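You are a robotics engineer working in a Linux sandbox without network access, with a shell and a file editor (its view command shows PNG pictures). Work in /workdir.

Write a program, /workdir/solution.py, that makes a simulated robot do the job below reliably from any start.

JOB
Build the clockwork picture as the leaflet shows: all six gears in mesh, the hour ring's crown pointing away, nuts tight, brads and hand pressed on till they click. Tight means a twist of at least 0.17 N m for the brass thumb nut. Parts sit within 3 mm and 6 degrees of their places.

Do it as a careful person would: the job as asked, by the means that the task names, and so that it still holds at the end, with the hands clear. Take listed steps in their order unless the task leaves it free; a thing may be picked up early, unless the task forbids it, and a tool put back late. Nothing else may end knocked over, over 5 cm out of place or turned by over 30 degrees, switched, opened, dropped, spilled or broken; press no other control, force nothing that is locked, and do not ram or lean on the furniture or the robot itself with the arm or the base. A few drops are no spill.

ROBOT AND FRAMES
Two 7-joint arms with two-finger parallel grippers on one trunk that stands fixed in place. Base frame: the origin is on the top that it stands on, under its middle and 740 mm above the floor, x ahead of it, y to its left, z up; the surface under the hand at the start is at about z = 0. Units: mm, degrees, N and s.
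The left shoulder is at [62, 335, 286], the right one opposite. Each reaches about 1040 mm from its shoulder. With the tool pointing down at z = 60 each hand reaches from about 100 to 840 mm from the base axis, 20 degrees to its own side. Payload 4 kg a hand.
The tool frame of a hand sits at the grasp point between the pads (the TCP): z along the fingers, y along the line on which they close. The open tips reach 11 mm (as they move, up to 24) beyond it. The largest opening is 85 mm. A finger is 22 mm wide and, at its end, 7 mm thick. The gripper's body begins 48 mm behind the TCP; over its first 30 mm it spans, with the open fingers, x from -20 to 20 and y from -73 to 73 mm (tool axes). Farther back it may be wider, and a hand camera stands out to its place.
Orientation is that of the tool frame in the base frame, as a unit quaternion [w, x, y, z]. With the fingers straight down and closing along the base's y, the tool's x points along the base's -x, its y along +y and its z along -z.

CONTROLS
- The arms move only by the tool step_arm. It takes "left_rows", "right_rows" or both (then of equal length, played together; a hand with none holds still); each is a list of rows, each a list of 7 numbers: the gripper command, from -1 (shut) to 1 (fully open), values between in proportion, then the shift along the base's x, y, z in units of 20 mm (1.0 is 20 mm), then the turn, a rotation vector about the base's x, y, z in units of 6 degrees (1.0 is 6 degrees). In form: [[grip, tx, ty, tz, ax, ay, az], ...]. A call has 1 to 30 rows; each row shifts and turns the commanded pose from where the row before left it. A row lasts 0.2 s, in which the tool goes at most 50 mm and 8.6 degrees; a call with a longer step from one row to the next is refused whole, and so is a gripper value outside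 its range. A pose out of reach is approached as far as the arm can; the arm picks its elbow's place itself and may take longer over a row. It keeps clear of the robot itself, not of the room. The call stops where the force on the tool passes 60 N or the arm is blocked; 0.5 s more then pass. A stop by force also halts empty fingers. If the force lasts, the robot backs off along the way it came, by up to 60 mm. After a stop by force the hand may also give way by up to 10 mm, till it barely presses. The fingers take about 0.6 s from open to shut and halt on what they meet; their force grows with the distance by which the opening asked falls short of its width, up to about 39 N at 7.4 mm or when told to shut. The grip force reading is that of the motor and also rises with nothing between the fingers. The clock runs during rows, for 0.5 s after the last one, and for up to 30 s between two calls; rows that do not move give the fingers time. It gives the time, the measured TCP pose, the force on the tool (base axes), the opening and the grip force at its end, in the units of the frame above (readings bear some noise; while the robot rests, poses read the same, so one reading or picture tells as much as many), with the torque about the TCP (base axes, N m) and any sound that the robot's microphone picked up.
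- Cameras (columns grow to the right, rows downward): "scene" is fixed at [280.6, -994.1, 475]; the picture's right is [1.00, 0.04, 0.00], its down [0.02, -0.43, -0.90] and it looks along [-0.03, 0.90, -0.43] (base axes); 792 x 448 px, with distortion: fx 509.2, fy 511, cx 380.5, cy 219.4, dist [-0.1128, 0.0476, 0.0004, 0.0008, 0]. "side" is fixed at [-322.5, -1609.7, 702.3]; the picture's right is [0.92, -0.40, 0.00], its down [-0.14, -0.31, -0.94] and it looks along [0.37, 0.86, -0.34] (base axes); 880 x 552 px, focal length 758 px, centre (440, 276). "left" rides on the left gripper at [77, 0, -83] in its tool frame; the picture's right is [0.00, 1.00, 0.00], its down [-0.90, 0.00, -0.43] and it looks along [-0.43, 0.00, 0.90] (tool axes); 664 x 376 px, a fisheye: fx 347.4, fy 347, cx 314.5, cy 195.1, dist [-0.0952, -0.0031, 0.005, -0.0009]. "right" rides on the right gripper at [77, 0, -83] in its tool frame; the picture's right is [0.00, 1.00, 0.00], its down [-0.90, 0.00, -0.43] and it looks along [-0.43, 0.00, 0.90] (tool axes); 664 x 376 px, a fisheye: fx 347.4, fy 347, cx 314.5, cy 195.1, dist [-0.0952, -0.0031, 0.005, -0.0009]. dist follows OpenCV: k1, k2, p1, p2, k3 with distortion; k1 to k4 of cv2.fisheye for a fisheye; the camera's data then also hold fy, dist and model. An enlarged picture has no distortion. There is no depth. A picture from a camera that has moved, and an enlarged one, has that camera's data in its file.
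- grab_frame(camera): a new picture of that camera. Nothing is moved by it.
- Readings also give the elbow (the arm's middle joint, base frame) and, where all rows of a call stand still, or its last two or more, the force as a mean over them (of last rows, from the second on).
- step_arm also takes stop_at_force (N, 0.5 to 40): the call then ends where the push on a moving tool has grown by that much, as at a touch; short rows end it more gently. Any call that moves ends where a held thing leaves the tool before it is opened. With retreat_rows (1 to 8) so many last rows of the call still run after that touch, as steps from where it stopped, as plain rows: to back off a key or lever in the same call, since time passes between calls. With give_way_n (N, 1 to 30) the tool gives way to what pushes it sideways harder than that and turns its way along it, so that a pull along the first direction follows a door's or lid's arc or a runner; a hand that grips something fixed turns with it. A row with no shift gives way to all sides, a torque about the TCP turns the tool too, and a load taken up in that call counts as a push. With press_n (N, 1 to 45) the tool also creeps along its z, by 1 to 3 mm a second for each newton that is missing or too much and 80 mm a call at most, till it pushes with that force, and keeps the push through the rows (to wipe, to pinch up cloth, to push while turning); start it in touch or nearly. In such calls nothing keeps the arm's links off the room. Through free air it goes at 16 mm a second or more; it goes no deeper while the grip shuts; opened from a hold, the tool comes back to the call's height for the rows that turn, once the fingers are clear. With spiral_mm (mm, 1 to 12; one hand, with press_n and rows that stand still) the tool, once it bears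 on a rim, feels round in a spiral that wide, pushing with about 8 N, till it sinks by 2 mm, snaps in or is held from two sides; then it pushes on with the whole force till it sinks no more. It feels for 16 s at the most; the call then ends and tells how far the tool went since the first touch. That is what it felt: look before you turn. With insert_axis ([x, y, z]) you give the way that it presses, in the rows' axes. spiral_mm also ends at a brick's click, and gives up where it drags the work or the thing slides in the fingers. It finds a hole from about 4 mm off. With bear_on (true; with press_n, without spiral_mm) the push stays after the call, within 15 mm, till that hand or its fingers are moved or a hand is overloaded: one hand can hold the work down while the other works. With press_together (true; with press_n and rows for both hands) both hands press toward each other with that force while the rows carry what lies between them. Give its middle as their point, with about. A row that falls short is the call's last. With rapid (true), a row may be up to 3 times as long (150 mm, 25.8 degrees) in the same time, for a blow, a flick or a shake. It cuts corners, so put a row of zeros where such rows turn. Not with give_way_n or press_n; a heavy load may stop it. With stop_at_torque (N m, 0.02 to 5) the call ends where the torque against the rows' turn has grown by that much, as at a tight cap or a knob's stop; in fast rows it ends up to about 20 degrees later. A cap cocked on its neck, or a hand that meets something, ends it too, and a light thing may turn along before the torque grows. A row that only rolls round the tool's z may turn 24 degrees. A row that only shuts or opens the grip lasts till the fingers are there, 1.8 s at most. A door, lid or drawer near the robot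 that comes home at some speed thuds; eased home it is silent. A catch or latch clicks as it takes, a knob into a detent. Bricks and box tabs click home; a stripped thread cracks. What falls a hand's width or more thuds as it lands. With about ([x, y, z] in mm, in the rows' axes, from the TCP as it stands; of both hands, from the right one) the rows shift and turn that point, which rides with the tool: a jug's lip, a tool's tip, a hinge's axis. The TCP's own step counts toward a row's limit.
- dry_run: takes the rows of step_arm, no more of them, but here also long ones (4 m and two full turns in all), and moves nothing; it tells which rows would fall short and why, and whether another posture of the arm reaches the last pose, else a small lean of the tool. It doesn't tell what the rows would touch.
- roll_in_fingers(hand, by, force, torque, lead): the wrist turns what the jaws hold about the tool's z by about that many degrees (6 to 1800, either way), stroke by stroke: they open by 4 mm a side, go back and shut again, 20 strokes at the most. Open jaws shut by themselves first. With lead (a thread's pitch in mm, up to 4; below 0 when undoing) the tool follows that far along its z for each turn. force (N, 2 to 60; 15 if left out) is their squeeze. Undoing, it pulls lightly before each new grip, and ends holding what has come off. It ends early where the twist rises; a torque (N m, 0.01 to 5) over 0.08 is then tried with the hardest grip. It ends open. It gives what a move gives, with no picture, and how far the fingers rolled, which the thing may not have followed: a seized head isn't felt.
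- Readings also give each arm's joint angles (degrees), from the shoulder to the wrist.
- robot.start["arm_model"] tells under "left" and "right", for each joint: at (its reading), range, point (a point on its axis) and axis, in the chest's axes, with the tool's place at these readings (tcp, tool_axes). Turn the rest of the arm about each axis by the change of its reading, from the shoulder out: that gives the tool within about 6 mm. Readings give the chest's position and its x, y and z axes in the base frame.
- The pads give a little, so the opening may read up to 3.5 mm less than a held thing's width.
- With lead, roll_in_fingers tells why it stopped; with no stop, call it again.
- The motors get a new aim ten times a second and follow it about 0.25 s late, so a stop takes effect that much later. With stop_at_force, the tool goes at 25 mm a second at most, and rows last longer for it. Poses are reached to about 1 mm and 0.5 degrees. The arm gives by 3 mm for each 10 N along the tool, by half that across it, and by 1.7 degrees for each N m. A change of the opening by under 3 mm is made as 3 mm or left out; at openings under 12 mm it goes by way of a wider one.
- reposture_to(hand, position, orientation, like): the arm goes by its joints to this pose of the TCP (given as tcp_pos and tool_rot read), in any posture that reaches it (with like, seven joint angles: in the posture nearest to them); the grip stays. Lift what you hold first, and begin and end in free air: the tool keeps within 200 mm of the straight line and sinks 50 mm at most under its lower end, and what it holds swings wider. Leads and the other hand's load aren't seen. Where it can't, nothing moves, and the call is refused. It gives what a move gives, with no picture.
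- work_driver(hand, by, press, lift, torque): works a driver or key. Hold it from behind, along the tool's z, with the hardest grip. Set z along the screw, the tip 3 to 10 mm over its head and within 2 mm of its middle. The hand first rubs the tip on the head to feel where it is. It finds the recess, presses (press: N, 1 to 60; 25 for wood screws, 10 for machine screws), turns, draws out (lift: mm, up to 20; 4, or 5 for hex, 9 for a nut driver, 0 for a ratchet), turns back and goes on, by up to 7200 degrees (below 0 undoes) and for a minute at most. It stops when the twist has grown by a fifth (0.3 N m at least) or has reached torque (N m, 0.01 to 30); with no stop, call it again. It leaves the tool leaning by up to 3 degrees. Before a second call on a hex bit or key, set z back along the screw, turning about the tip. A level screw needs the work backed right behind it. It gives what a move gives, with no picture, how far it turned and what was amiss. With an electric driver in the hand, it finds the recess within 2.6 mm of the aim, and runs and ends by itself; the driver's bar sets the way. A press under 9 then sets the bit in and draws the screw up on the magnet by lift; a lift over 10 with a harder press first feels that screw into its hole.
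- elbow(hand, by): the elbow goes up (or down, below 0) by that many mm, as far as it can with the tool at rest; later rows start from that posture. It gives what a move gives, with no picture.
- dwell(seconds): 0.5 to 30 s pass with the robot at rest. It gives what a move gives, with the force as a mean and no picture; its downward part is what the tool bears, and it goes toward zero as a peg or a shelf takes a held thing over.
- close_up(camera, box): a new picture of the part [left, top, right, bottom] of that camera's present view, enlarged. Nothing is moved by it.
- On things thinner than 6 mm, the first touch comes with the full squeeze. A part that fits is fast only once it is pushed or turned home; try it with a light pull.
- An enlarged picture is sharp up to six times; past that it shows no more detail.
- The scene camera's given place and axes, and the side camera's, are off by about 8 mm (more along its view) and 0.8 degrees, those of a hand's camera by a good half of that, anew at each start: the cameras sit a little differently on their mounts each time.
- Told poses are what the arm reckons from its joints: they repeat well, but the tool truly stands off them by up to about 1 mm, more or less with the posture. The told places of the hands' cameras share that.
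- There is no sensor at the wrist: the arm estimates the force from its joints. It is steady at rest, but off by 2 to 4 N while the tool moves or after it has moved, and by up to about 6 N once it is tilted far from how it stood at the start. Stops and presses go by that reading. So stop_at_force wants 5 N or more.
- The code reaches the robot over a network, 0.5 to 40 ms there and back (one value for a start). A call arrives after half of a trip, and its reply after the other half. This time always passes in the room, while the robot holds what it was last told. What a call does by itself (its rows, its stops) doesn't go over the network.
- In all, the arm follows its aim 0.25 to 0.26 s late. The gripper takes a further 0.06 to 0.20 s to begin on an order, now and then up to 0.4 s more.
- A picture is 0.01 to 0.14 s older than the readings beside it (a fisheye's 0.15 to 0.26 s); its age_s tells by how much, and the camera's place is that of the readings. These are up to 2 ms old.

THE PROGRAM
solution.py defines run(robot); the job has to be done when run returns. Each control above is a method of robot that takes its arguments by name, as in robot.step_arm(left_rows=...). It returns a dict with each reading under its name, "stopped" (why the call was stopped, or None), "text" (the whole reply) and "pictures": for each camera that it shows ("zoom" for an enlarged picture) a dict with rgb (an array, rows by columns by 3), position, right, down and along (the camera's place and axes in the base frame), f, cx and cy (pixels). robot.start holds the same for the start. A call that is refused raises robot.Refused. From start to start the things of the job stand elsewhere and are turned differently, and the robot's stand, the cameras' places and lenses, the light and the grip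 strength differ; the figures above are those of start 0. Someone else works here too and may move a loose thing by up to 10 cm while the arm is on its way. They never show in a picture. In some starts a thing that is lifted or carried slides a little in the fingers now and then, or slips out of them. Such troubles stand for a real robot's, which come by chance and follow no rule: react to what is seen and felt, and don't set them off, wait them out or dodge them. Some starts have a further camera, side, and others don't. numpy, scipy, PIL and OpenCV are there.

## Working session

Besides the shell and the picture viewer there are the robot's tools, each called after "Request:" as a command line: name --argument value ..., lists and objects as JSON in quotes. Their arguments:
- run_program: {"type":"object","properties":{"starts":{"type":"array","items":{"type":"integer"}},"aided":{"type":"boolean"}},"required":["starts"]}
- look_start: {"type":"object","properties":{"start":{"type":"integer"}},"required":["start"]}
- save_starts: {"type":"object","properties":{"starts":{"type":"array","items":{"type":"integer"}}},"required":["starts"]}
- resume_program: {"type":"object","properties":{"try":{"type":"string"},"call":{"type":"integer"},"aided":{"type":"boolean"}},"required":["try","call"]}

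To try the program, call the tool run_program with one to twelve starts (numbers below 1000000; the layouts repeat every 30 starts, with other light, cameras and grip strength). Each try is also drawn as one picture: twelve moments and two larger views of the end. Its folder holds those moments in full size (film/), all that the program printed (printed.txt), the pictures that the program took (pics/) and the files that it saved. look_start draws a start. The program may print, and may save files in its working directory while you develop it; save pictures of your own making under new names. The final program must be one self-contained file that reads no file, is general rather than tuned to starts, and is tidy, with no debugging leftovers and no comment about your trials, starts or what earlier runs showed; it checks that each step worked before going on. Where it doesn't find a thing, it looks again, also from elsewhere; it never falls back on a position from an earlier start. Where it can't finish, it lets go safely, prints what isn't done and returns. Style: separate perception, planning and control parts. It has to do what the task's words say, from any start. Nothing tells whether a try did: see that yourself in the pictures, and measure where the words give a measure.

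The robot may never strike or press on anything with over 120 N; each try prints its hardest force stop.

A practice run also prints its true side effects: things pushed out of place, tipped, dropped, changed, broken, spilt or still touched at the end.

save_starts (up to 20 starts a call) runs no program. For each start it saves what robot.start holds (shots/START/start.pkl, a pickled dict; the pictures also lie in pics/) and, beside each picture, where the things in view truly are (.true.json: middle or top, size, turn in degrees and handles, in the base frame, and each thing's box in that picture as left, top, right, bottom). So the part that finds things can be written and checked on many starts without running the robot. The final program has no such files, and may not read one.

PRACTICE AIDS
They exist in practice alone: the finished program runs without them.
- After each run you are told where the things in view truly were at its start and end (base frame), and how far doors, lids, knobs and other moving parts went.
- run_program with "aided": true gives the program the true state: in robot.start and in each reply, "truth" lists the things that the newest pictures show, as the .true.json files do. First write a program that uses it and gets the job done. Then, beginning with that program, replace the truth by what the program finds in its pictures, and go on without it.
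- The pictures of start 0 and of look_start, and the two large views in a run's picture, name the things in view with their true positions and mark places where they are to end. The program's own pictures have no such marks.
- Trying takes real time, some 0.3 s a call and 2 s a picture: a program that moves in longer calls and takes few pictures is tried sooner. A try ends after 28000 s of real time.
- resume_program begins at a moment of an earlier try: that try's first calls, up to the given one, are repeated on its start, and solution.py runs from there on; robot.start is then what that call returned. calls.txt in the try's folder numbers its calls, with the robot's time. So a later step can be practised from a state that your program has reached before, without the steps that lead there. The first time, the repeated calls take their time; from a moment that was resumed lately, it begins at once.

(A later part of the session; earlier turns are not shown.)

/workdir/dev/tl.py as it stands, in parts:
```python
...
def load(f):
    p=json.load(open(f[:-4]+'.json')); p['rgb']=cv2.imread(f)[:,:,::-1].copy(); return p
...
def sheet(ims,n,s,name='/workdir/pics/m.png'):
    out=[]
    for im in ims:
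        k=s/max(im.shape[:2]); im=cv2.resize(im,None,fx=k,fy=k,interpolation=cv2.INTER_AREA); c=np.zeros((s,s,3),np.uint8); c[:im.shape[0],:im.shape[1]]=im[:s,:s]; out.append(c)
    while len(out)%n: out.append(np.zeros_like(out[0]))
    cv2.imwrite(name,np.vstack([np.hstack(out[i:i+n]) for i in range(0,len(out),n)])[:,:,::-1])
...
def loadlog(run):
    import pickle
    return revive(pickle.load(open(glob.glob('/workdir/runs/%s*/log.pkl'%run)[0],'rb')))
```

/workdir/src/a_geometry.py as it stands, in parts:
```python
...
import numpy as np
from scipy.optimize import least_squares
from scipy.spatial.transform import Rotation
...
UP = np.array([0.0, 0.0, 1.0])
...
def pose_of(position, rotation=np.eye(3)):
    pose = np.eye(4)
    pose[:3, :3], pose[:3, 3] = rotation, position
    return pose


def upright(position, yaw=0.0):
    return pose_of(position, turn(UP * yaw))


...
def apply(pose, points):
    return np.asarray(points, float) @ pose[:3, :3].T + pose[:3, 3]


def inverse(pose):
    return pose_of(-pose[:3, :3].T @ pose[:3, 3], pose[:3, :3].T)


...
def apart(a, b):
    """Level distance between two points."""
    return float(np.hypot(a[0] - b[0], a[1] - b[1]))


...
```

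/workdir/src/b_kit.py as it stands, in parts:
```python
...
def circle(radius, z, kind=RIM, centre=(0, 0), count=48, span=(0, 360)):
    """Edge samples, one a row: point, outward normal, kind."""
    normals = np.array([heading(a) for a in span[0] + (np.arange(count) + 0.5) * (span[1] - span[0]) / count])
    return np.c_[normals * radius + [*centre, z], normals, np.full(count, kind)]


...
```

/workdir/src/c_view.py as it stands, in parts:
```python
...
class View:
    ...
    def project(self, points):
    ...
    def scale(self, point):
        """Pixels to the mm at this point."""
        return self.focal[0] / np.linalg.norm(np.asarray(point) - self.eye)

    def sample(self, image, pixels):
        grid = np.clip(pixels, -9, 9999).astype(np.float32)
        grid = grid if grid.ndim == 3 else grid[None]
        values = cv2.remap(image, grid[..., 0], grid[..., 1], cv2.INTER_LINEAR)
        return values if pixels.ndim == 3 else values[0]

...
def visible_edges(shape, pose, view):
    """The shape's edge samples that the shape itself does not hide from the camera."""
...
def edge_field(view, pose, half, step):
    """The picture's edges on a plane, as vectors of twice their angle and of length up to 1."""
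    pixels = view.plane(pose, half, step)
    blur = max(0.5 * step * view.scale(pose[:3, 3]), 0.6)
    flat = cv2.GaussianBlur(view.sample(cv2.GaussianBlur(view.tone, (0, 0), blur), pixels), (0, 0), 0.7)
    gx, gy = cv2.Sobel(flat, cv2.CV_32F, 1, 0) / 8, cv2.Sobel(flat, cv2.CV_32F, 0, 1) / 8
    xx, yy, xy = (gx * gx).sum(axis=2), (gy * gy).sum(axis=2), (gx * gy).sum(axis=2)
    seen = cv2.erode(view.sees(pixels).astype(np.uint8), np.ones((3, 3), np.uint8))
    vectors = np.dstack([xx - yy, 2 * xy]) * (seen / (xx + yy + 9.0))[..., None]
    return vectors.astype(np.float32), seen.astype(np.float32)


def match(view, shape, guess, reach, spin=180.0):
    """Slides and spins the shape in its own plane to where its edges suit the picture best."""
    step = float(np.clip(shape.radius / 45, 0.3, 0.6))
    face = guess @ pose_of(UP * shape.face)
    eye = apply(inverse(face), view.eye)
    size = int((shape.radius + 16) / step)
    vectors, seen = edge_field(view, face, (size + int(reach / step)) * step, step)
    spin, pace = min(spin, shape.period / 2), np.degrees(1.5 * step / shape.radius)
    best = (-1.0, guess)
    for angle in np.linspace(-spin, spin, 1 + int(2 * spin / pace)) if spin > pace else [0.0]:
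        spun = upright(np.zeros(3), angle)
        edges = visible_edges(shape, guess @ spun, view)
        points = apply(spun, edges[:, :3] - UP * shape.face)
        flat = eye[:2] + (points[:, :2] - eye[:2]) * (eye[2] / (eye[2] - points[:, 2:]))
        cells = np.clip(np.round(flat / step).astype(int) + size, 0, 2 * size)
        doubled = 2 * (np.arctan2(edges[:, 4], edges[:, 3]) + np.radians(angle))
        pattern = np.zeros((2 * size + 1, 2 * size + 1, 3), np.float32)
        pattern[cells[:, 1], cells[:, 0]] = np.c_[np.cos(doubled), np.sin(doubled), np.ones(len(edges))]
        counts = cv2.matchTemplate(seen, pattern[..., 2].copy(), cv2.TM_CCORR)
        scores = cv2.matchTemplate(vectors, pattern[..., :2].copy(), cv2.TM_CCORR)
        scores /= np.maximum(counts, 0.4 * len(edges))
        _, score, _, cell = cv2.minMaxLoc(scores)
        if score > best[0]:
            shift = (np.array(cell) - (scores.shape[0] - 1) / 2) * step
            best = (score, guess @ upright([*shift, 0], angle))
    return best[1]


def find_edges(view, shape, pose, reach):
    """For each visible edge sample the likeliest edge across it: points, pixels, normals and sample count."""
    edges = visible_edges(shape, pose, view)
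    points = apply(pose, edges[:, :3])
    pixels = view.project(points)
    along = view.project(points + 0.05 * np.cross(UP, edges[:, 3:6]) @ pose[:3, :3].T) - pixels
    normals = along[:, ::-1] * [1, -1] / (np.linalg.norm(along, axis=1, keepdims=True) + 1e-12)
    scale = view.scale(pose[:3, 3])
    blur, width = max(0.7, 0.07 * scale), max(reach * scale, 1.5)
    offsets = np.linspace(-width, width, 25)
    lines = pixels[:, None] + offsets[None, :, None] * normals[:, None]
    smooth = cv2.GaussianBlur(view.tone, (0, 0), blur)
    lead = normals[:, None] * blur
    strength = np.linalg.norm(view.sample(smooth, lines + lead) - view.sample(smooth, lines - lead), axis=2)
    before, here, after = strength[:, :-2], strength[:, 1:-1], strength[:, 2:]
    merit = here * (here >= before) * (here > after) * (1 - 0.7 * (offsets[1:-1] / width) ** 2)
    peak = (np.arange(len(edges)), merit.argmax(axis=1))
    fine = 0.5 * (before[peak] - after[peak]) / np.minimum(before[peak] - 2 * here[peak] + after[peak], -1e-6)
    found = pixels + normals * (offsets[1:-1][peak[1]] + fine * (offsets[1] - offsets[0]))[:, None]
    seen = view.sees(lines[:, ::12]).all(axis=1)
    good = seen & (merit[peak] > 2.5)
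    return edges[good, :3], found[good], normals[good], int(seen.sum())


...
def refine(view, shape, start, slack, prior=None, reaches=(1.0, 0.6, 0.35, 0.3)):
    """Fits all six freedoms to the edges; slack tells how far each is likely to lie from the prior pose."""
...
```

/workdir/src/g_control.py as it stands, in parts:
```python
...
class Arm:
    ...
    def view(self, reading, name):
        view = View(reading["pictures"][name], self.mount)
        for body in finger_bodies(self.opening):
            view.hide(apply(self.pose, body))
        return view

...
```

```bash
cd /workdir && python3 - <<'E'
exec(open('dev/tl.py').read())
L=loadlog('011')
ims=[]
for e in L:
    if e[0]=='survey':
        v=e[1]; im=v.rgb.copy(); im[v.usable==0]//=2
        for m,r in e[2]: cv2.circle(im,tuple(v.project(m).astype(int)),int(r*v.scale(m))+3,(255,0,255),1)
        ims.append(im)
cv2.imwrite('pics/m.png',cv2.resize(np.vstack([np.hstack(ims[i:i+3]) for i in range(0,12,3)]),None,fx=.8,fy=.8,interpolation=cv2.INTER_AREA)[:,:,::-1])
sheet([e[1].rgb for e in L if e[0]=='zoom'],10,160,'pics/n.png')
E
```

```text
(no output)
```

View /workdir/pics/m.png

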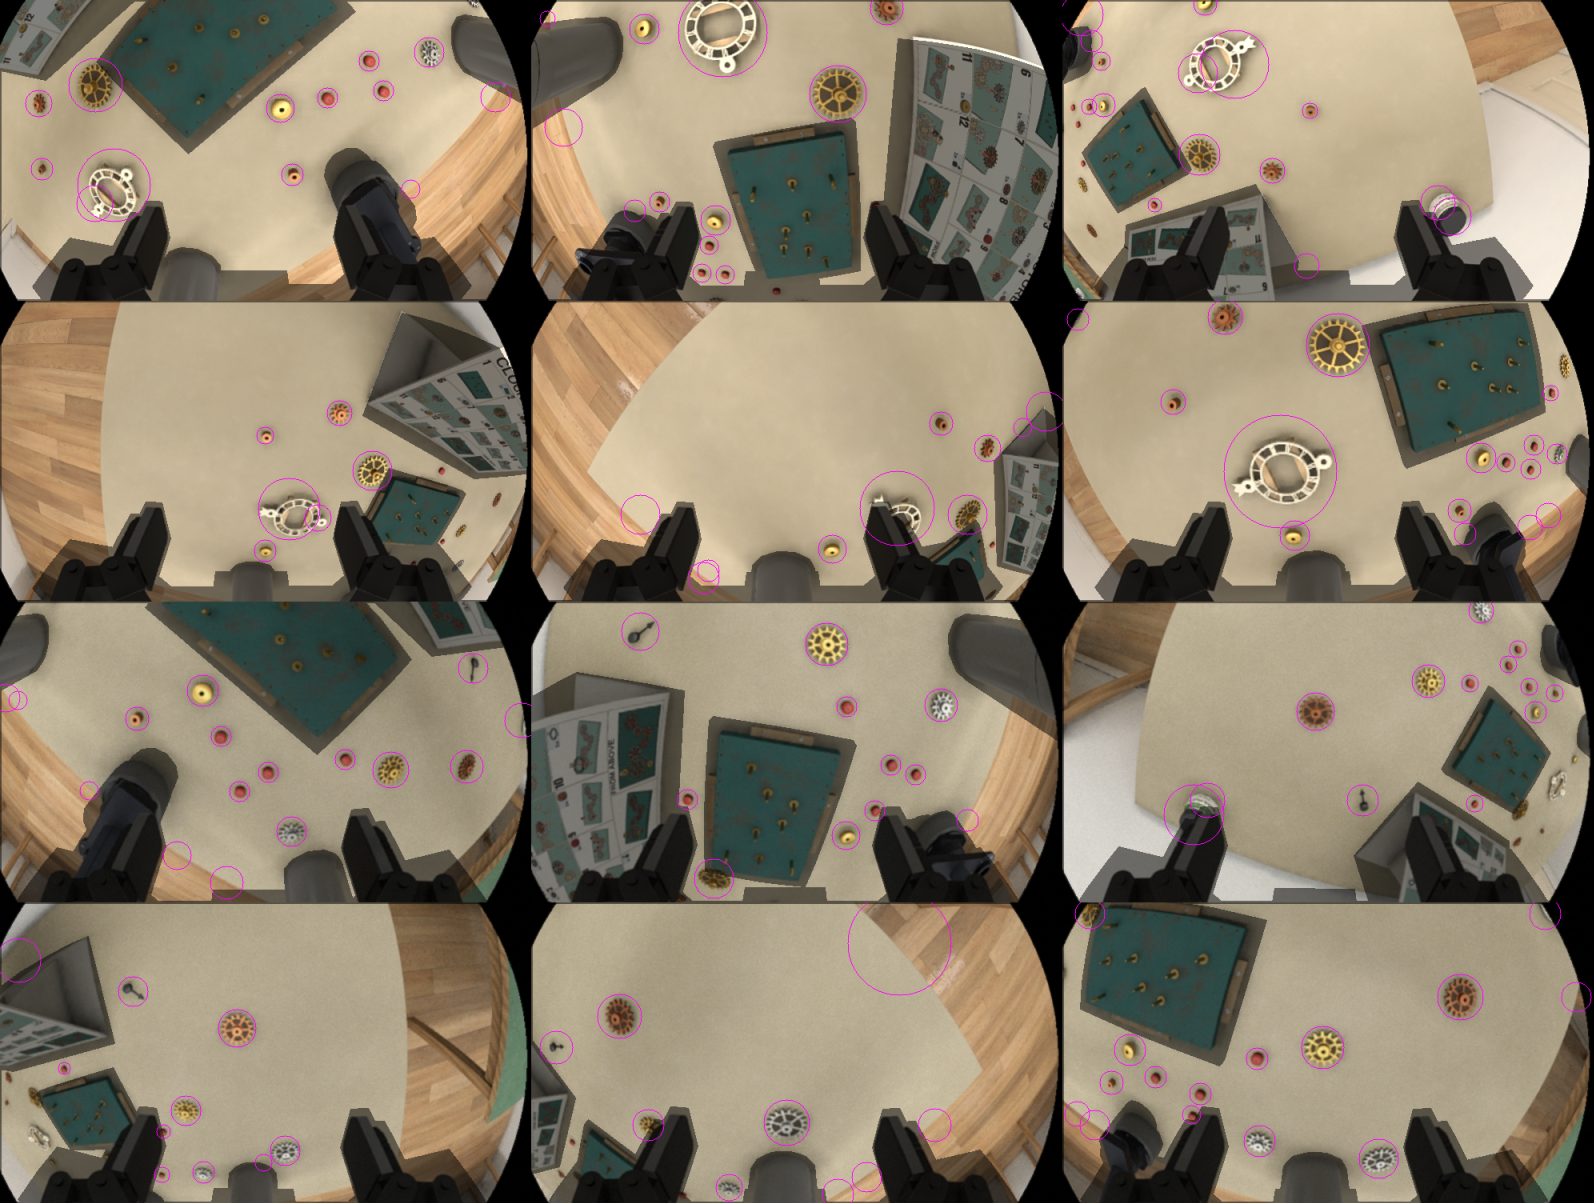

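View /workdir/pics/n.png

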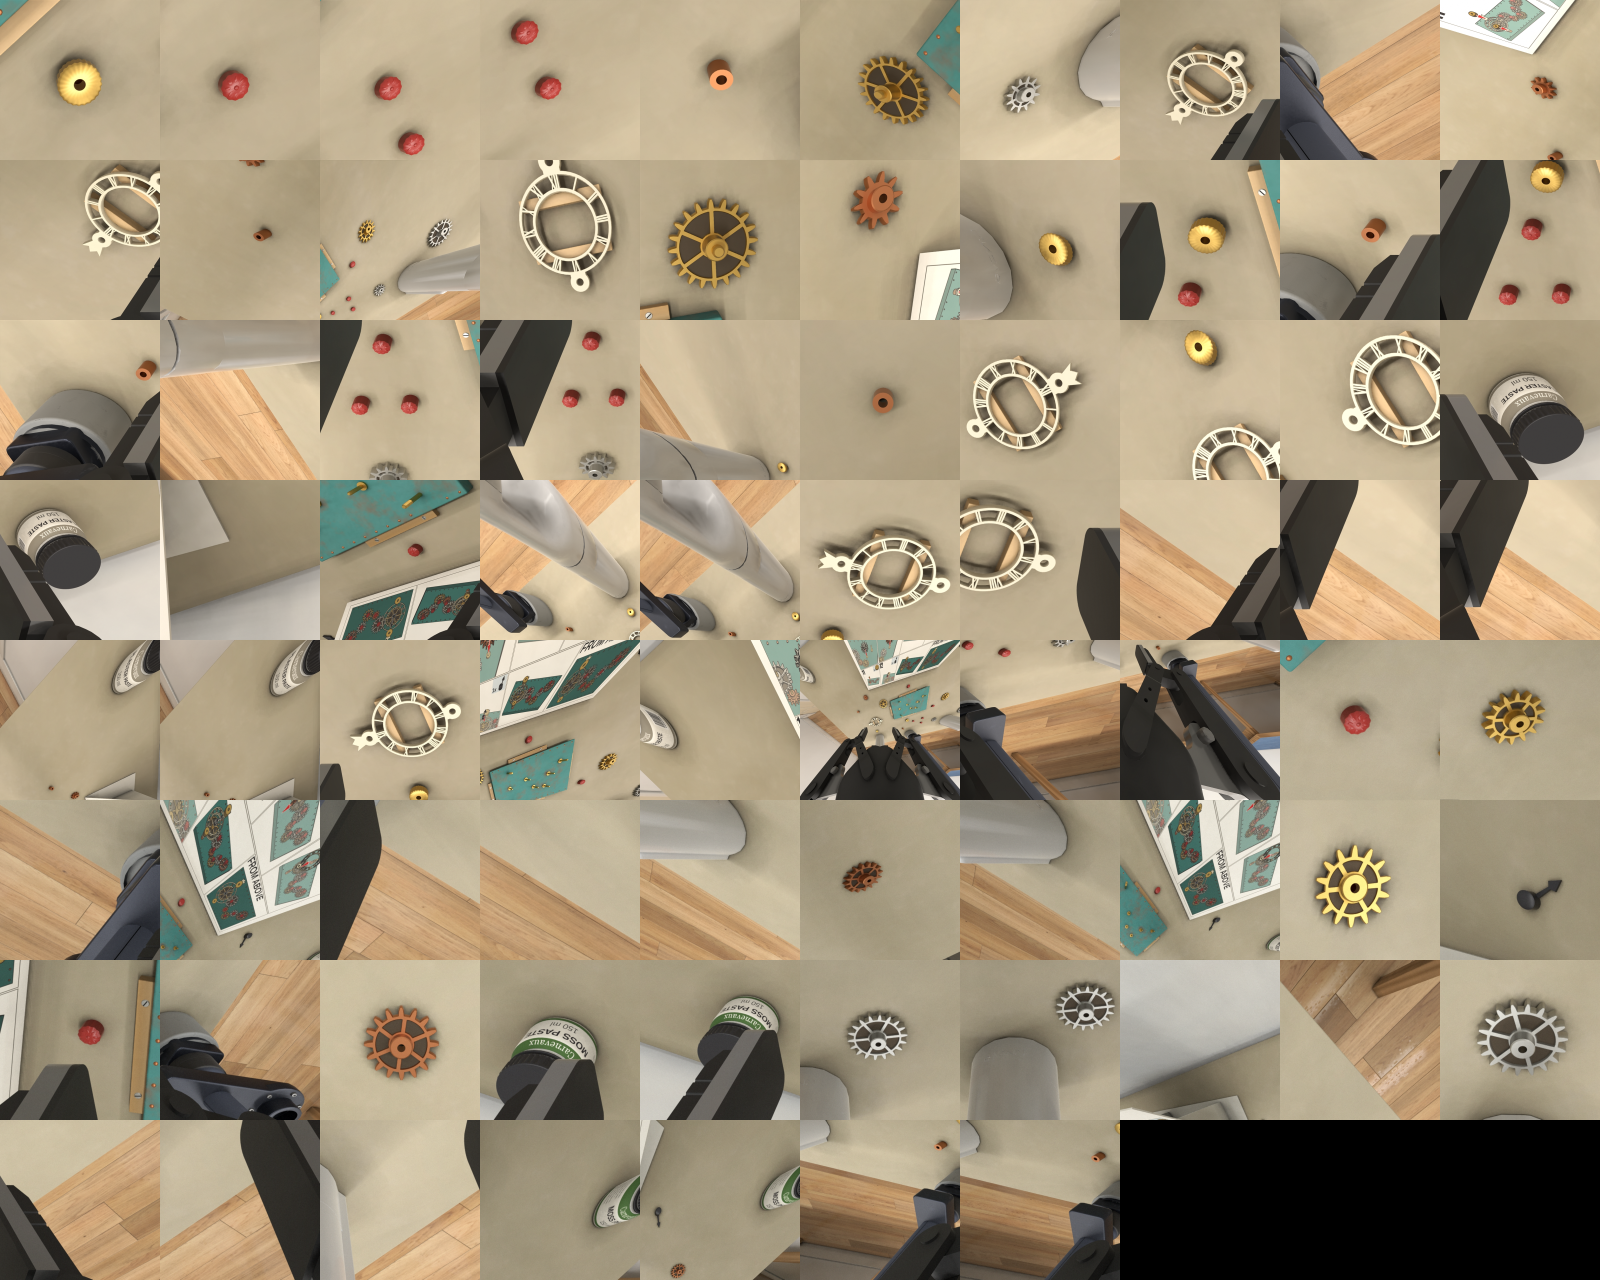

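```bash
cd /workdir && cat >> dev/tl.py <<'E'
def truth_of(start):
    T={}
    for f in glob.glob(f'/workdir/shots/{start}/pics/*.true.json'):
        for t in json.load(open(f))['things']: T[(t['name'],tuple(t['centre']))]=t
    return list(T.values())
E
cat > dev/t3.py <<'E'
exec(open('dev/tl.py').read())
import pickle
rows=[]
for run,st in (('011',6),('012_start0',0),('012_start1',1),('012_start3',3),('012_start8',8)):
    T=truth_of(st); L=loadlog(run)
    for k,e in enumerate(L):
        if e[0]!='zoom': continue
        _,v,m,r=e
        t=min(T,key=lambda t:apart(t['centre'],m)-t['size'][1]/2); name=t['name'] if apart(t['centre'],m)<t['size'][1]/2+8 else '-'
        res=[]
        for s in KIT:
            if not (0.55*s.radius-2<r<1.4*s.radius+14): continue
            g=upright([m[0],m[1],9.0 if s is RING else 0.0])
            p=match(v,s,g,8+0.45*s.radius+max(0,r-s.radius)*0.6)
            f=refine(v,s,p,(2,2,0.6,0.5,0.5,5))
            sw={BRAD:(4,9.5),SPACER:(5.5,14),NUT:(7,14),HAND:(4,10.5),RING:(43.5,5)}.get(s,(5.8,22 if s is GEARS[0] else 14))
            c=np.median(v.sample(v.rgb,v.project(apply(f.pose,circle(*sw)[:,:3]))),axis=0)+4; tb=np.median(v.rgb.reshape(-1,3)[::50],axis=0)+4
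            c=np.log(c/tb); res.append((s.name,f.quality,f.support,f.support/len(s.edges),np.array([c[0]-c[1],c[2]-c[1],c[1]]),f.pose))
        rows.append((run,k,name,t,m,r,v.scale(m),res,v.eye))
pickle.dump(rows,open('dev/rows.pkl','wb'))
E
time python3 dev/t3.py; python3 - <<'E'
exec(open('/workdir/dev/tl.py').read())
import pickle,collections
rows=pickle.load(open('/workdir/dev/rows.pkl','rb'))
D=collections.defaultdict(list)
for run,k,name,t,m,r,sc,res,eye in rows:
    for n,q,sup,fr,c,p in res:
        D[(n,n==name)].append((q,fr,*c,r,sc,apart(p[:3,3],t['centre']),name,run,k))
for s in KIT:
    a=D[(s.name,True)]
    if a:
        A=np.array([x[:8] for x in a]); print(s.name,len(a)); 
        for i,n in enumerate(['q','fr','RG','BG','G','r','sc','err']): print('   ',n,np.percentile(A[:,i],[0,10,50,90,100]),end='')
        print()
    b=sorted(D[(s.name,False)],key=lambda x:-x[1])[:4 if s is not HAND else 16]
    print('   false',s.name,[(round(x[0],2),round(x[1],2),np.array(x[2:5]).round(1).tolist(),x[8][:12]) for x in b])
E
```

```text
Still running in the background as job /tmp/bash_jobs.1000/98b9ff3c8d29 (pid 2281).
```

```bash
cd /workdir && kill -- -$(cat /tmp/bash_jobs.1000/98b9ff3c8d29/pid); python3 - <<'E'
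s=open('src/c_view.py').read()
i=s.index('def match('); j=s.index('def find_edges')
s=s[:i]+'''def match(view, shape, guess, reach, spin=180.0):
    """Slides and spins the shape in its own plane to where its edges suit the picture best."""
    step = float(np.clip(shape.radius / 45, 0.35, 0.7))
    face = guess @ pose_of(UP * shape.face)
    eye = apply(inverse(face), view.eye)
    size = int((shape.radius + 18 + reach) / step) + 6
    field = edge_field(view, face, size * step, step)

    def slide(angle, middle, span):
        spun = upright(np.zeros(3), angle)
        edges = visible_edges(shape, guess @ spun, view)
        points = apply(spun, edges[:, :3] - UP * shape.face) + [*middle * step, 0]
        flat = eye[:2] + (points[:, :2] - eye[:2]) * (eye[2] / (eye[2] - points[:, 2:]))
        cells = np.clip(np.round(flat / step).astype(int) + size - span, 0, 2 * (size - span))
        doubled = 2 * (np.arctan2(edges[:, 4], edges[:, 3]) + np.radians(angle))
        windows = sliding_window_view(field, (2 * span + 1,) * 2, axis=(1, 2))[:, cells[:, 1], cells[:, 0]]
        scores = sum(np.tensordot(wave(doubled).astype(np.float32), part, 1)
                     for wave, part in zip((np.cos, np.sin), windows))
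        _, score, _, cell = cv2.minMaxLoc(scores / np.maximum(windows[2].sum(axis=0), 0.4 * len(edges)))
        return score, angle, middle + np.array(cell) - span

    spin, pace = min(spin, shape.period / 2), np.degrees(1.5 * step / shape.radius)
    angles = np.linspace(-spin, spin, 1 + 2 * int(spin / pace + 0.5)) if spin > pace else [0.0]
    found = (slide(angle, np.zeros(2), int(reach / step)) for angle in angles[::1 + len(angles) // 7])
    middle = max(found, key=lambda one: one[0])[2]
    _, angle, middle = max((slide(angle, middle, 4) for angle in angles), key=lambda one: one[0])
    return guess @ upright([*middle * step, 0], angle)


'''+s[j:]
s=s.replace('''    vectors = np.dstack([xx - yy, 2 * xy]) * (seen / (xx + yy + 9.0))[..., None]
    return vectors.astype(np.float32), seen.astype(np.float32)
''','''    return np.array([(xx - yy) / (xx + yy + 9), 2 * xy / (xx + yy + 9), np.ones_like(xx)], np.float32) * seen
''').replace('''"""The picture's edges on a plane, as vectors of twice their angle and of length up to 1."""''','''"""The picture's edges on a plane, as vectors of twice their angle and of length up to 1, and what is in view."""''')
open('src/c_view.py','w').write(s)
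s=open('src/a_geometry.py').read()
s=s.replace("from scipy.optimize","from numpy.lib.stride_tricks import sliding_window_view\nfrom scipy.optimize")
open('src/a_geometry.py','w').write(s)
E
cat > dev/t3b.py <<'E'
exec(open('/workdir/dev/tl.py').read())
import pickle,collections
rows=pickle.load(open('/workdir/dev/rows.pkl','rb'))
D=collections.defaultdict(list)
for run,k,name,t,m,r,sc,res,eye in rows:
    for n,q,sup,fr,c,p in res:
        if name=='-' and n=='clock hand' and c[2]<-0.6 and fr>0.4: name=n
    for n,q,sup,fr,c,p in res:
        D[(n,n==name)].append((q,fr,*c,r,sc,apart(p[:3,3],t['centre']),name,run,k))
for s in KIT:
    a=D[(s.name,True)]
    if a:
        A=np.array([x[:8] for x in a]); print(s.name,len(a)); 
        for i,n in enumerate(['q','fr','RG','BG','G','r','sc','err']): print('  ',n,np.percentile(A[:,i],[0,15,50,100]),end='')
        print()
    b=sorted(D[(s.name,False)],key=lambda x:-x[1])[:4]
    print('   false',[(round(x[0],2),round(x[1],2),np.array(x[2:5]).round(1).tolist(),x[8][:12]) for x in b])
E
time OMP_NUM_THREADS=1 python3 dev/t3.py; python3 dev/t3b.py
```

```text
largest brass gear 11
   q [0.61 0.67 0.78 0.93]   fr [0.39 0.59 0.77 0.93]   RG [-0.08  0.09  0.16  0.21]   BG [-0.53 -0.52 -0.49  0.25]   G [-3.47 -0.36 -0.19  0.29]   r [29.53 33.21 33.77 36.69]   sc [1.56 2.14 4.08 5.47]   err [0.24 0.43 0.92 2.97]
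   false [(0.32, 0.32, [-0.1, 0.1, 0.0], 'large pewter'), (0.33, 0.31, [0.4, -0.2, -0.2], 'broad copper'), (0.33, 0.3, [0.3, -0.2, -0.0], 'broad copper'), (0.32, 0.3, [0.3, -0.2, -0.1], 'broad copper')]
large pewter gear 11
   q [0.7  0.8  0.91 0.96]   fr [0.17 0.7  0.91 0.96]   RG [-0.07 -0.06 -0.05  0.01]   BG [0.04 0.1  0.13 0.14]   G [-0.05  0.    0.25  0.52]   r [26.43 27.83 29.26 30.41]   sc [1.81 2.78 3.97 6.23]   err [0.59 0.75 1.24 3.18]
   false [(0.52, 0.52, [0.3, -0.2, -0.0], 'broad copper'), (0.46, 0.46, [0.4, -0.3, -0.4], 'broad copper'), (0.46, 0.46, [0.1, -0.5, -0.1], 'medium brass'), (0.45, 0.45, [-0.0, 0.1, 0.1], 'small pewter')]
smallest copper gear 11
   q [0.77 0.83 0.94 0.98]   fr [0.53 0.76 0.91 0.96]   RG [0.31 0.34 0.38 0.39]   BG [-0.25 -0.25 -0.24 -0.21]   G [-0.5  -0.45 -0.33  0.1 ]   r [18.26 18.9  20.67 37.26]   sc [1.69 3.3  4.43 6.54]   err [0.51 0.66 1.29 2.57]
   false [(0.74, 0.71, [-0.1, 0.1, 0.3], 'small pewter'), (0.72, 0.71, [-0.1, 0.1, 0.0], 'small pewter'), (0.71, 0.71, [-0.1, 0.1, 0.4], 'small pewter'), (0.67, 0.67, [-0.0, -0.4, 0.3], 'medium brass')]
medium brass gear 10
   q [0.65 0.68 0.86 0.95]   fr [0.54 0.63 0.86 0.95]   RG [-0.01  0.09  0.13  0.15]   BG [-0.5  -0.47 -0.44 -0.35]   G [-0.18 -0.14  0.09  0.57]   r [23.26 23.55 24.88 26.34]   sc [2.07 2.59 3.19 5.98]   err [0.55 0.96 1.35 2.72]
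   false [(0.6, 0.56, [-0.0, 0.1, 0.1], 'small pewter'), (0.54, 0.53, [0.3, -0.2, -0.0], 'broad copper'), (0.53, 0.53, [0.4, -0.3, -0.3], 'smallest cop'), (0.52, 0.52, [0.4, -0.2, -0.4], 'broad copper')]
small pewter gear 12
   q [0.6  0.69 0.87 0.93]   fr [0.19 0.57 0.82 0.92]   RG [-0.09 -0.07 -0.05  0.  ]   BG [0.03 0.09 0.12 0.14]   G [-1.    0.01  0.21  0.89]   r [10.44 17.   20.04 22.03]   sc [0.26 1.02 3.67 5.68]   err [0.33 0.5  1.02 2.95]
   false [(0.63, 0.58, [0.3, -0.2, -0.0], 'broad copper'), (0.58, 0.58, [0.1, -0.5, -0.1], 'medium brass'), (0.56, 0.55, [0.4, -0.2, -0.3], 'smallest cop'), (0.57, 0.53, [0.4, -0.2, -0.5], 'smallest cop')]
broad copper gear 12
   q [0.6  0.75 0.89 0.94]   fr [0.16 0.41 0.79 0.93]   RG [-0.07  0.3   0.35  0.38]   BG [-0.27 -0.24 -0.22  0.09]   G [-1.1  -0.47 -0.31  0.15]   r [21.95 24.97 28.1  28.98]   sc [0.83 1.71 3.57 6.34]   err [0.56 0.72 1.23 3.07]
   false [(0.59, 0.59, [-0.1, 0.1, 0.3], 'large pewter'), (0.57, 0.57, [-0.1, 0.2, 0.3], 'large pewter'), (0.55, 0.55, [-0.0, 0.1, 0.1], 'large pewter'), (0.54, 0.54, [-0.1, 0.1, 0.2], 'large pewter')]
enamel brad 50
   q [0.66 0.81 0.91 0.96]   fr [0.5  0.61 0.67 0.72]   RG [0.53 0.64 0.75 1.09]   BG [0.   0.07 0.1  0.15]   G [-0.97 -0.9  -0.75 -0.43]   r [ 8.94 10.46 11.73 17.8 ]   sc [0.24 2.02 4.59 7.24]   err [0.12 0.67 1.43 3.83]
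   false [(0.87, 0.66, [-0.1, 0.1, -0.9], 'clock hand'), (0.73, 0.56, [-0.0, 0.2, -0.9], 'clock hand'), (0.73, 0.55, [0.4, -0.2, -0.3], 'smallest cop'), (0.65, 0.49, [-0.1, 0.1, 0.0], 'small pewter')]
copper spacer 20
   q [0.7  0.83 0.99 1.  ]   fr [0.57 0.66 0.78 0.81]   RG [0.3  0.33 0.37 0.4 ]   BG [-0.3  -0.25 -0.23 -0.2 ]   G [-0.57 -0.48 -0.32  0.07]   r [ 9.57 10.75 12.85 24.04]   sc [1.8  3.22 5.12 7.22]   err [0.18 0.43 0.79 3.04]
   false [(0.75, 0.6, [-0.0, 0.1, 0.1], 'small pewter'), (0.59, 0.45, [0.9, 0.1, -1.0], 'enamel brad'), (0.54, 0.43, [-0.1, 0.1, 0.9], 'small pewter'), (0.53, 0.43, [0.7, 0.1, -0.7], 'enamel brad')]
hour ring 22
   q [0.53 0.82 0.85 0.93]   fr [0.16 0.56 0.82 0.89]   RG [-0.08 -0.04 -0.03  0.  ]   BG [-0.1   0.05  0.06  0.07]   G [-0.52  0.34  0.36  0.46]   r [42.25 46.8  54.95 73.06]   sc [0.68 2.93 3.45 4.31]   err [ 5.44  6.06  6.62 13.43]
   false [(0.23, 0.23, [-0.0, -0.0, -0.3], '-'), (0.15, 0.15, [0.1, -0.1, -0.2], '-'), (0.15, 0.15, [0.0, 0.0, -0.2], '-'), (0.15, 0.14, [-0.0, 0.0, -0.3], '-')]
brass thumb nut 20
   q [0.58 0.64 0.87 1.  ]   fr [0.47 0.52 0.68 0.81]   RG [-0.04  0.1   0.13  0.16]   BG [-0.49 -0.48 -0.44 -0.37]   G [-0.25 -0.1   0.14  0.29]   r [14.9  15.5  19.08 24.21]   sc [1.48 3.4  5.61 7.18]   err [0.03 0.39 0.7  3.78]
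   false [(0.53, 0.44, [-0.1, 0.1, 0.9], 'small pewter'), (0.52, 0.42, [-0.0, 0.1, 0.1], 'small pewter'), (0.5, 0.42, [-0.0, 0.1, 0.2], '-'), (0.5, 0.41, [0.4, -0.2, -0.6], 'copper space')]
clock hand 6
   q [0.57 0.72 0.81 0.88]   fr [0.49 0.62 0.69 0.74]   RG [-0.08 -0.07 -0.05 -0.01]   BG [0.12 0.14 0.17 0.19]   G [-0.96 -0.95 -0.9  -0.66]   r [21.54 21.54 23.5  25.32]   sc [0.53 0.68 2.89 5.52]   err [ 63.72  70.91 116.11 198.5 ]
   false [(0.67, 0.58, [0.3, -0.2, -0.0], 'broad copper'), (0.63, 0.55, [0.4, -0.2, -0.5], 'broad copper'), (0.59, 0.51, [0.4, -0.2, -0.3], 'broad copper'), (0.58, 0.51, [-0.1, 0.1, -0.0], 'small pewter')]
real	2m41.292s
user	2m38.779s
sys	0m2.195s
```

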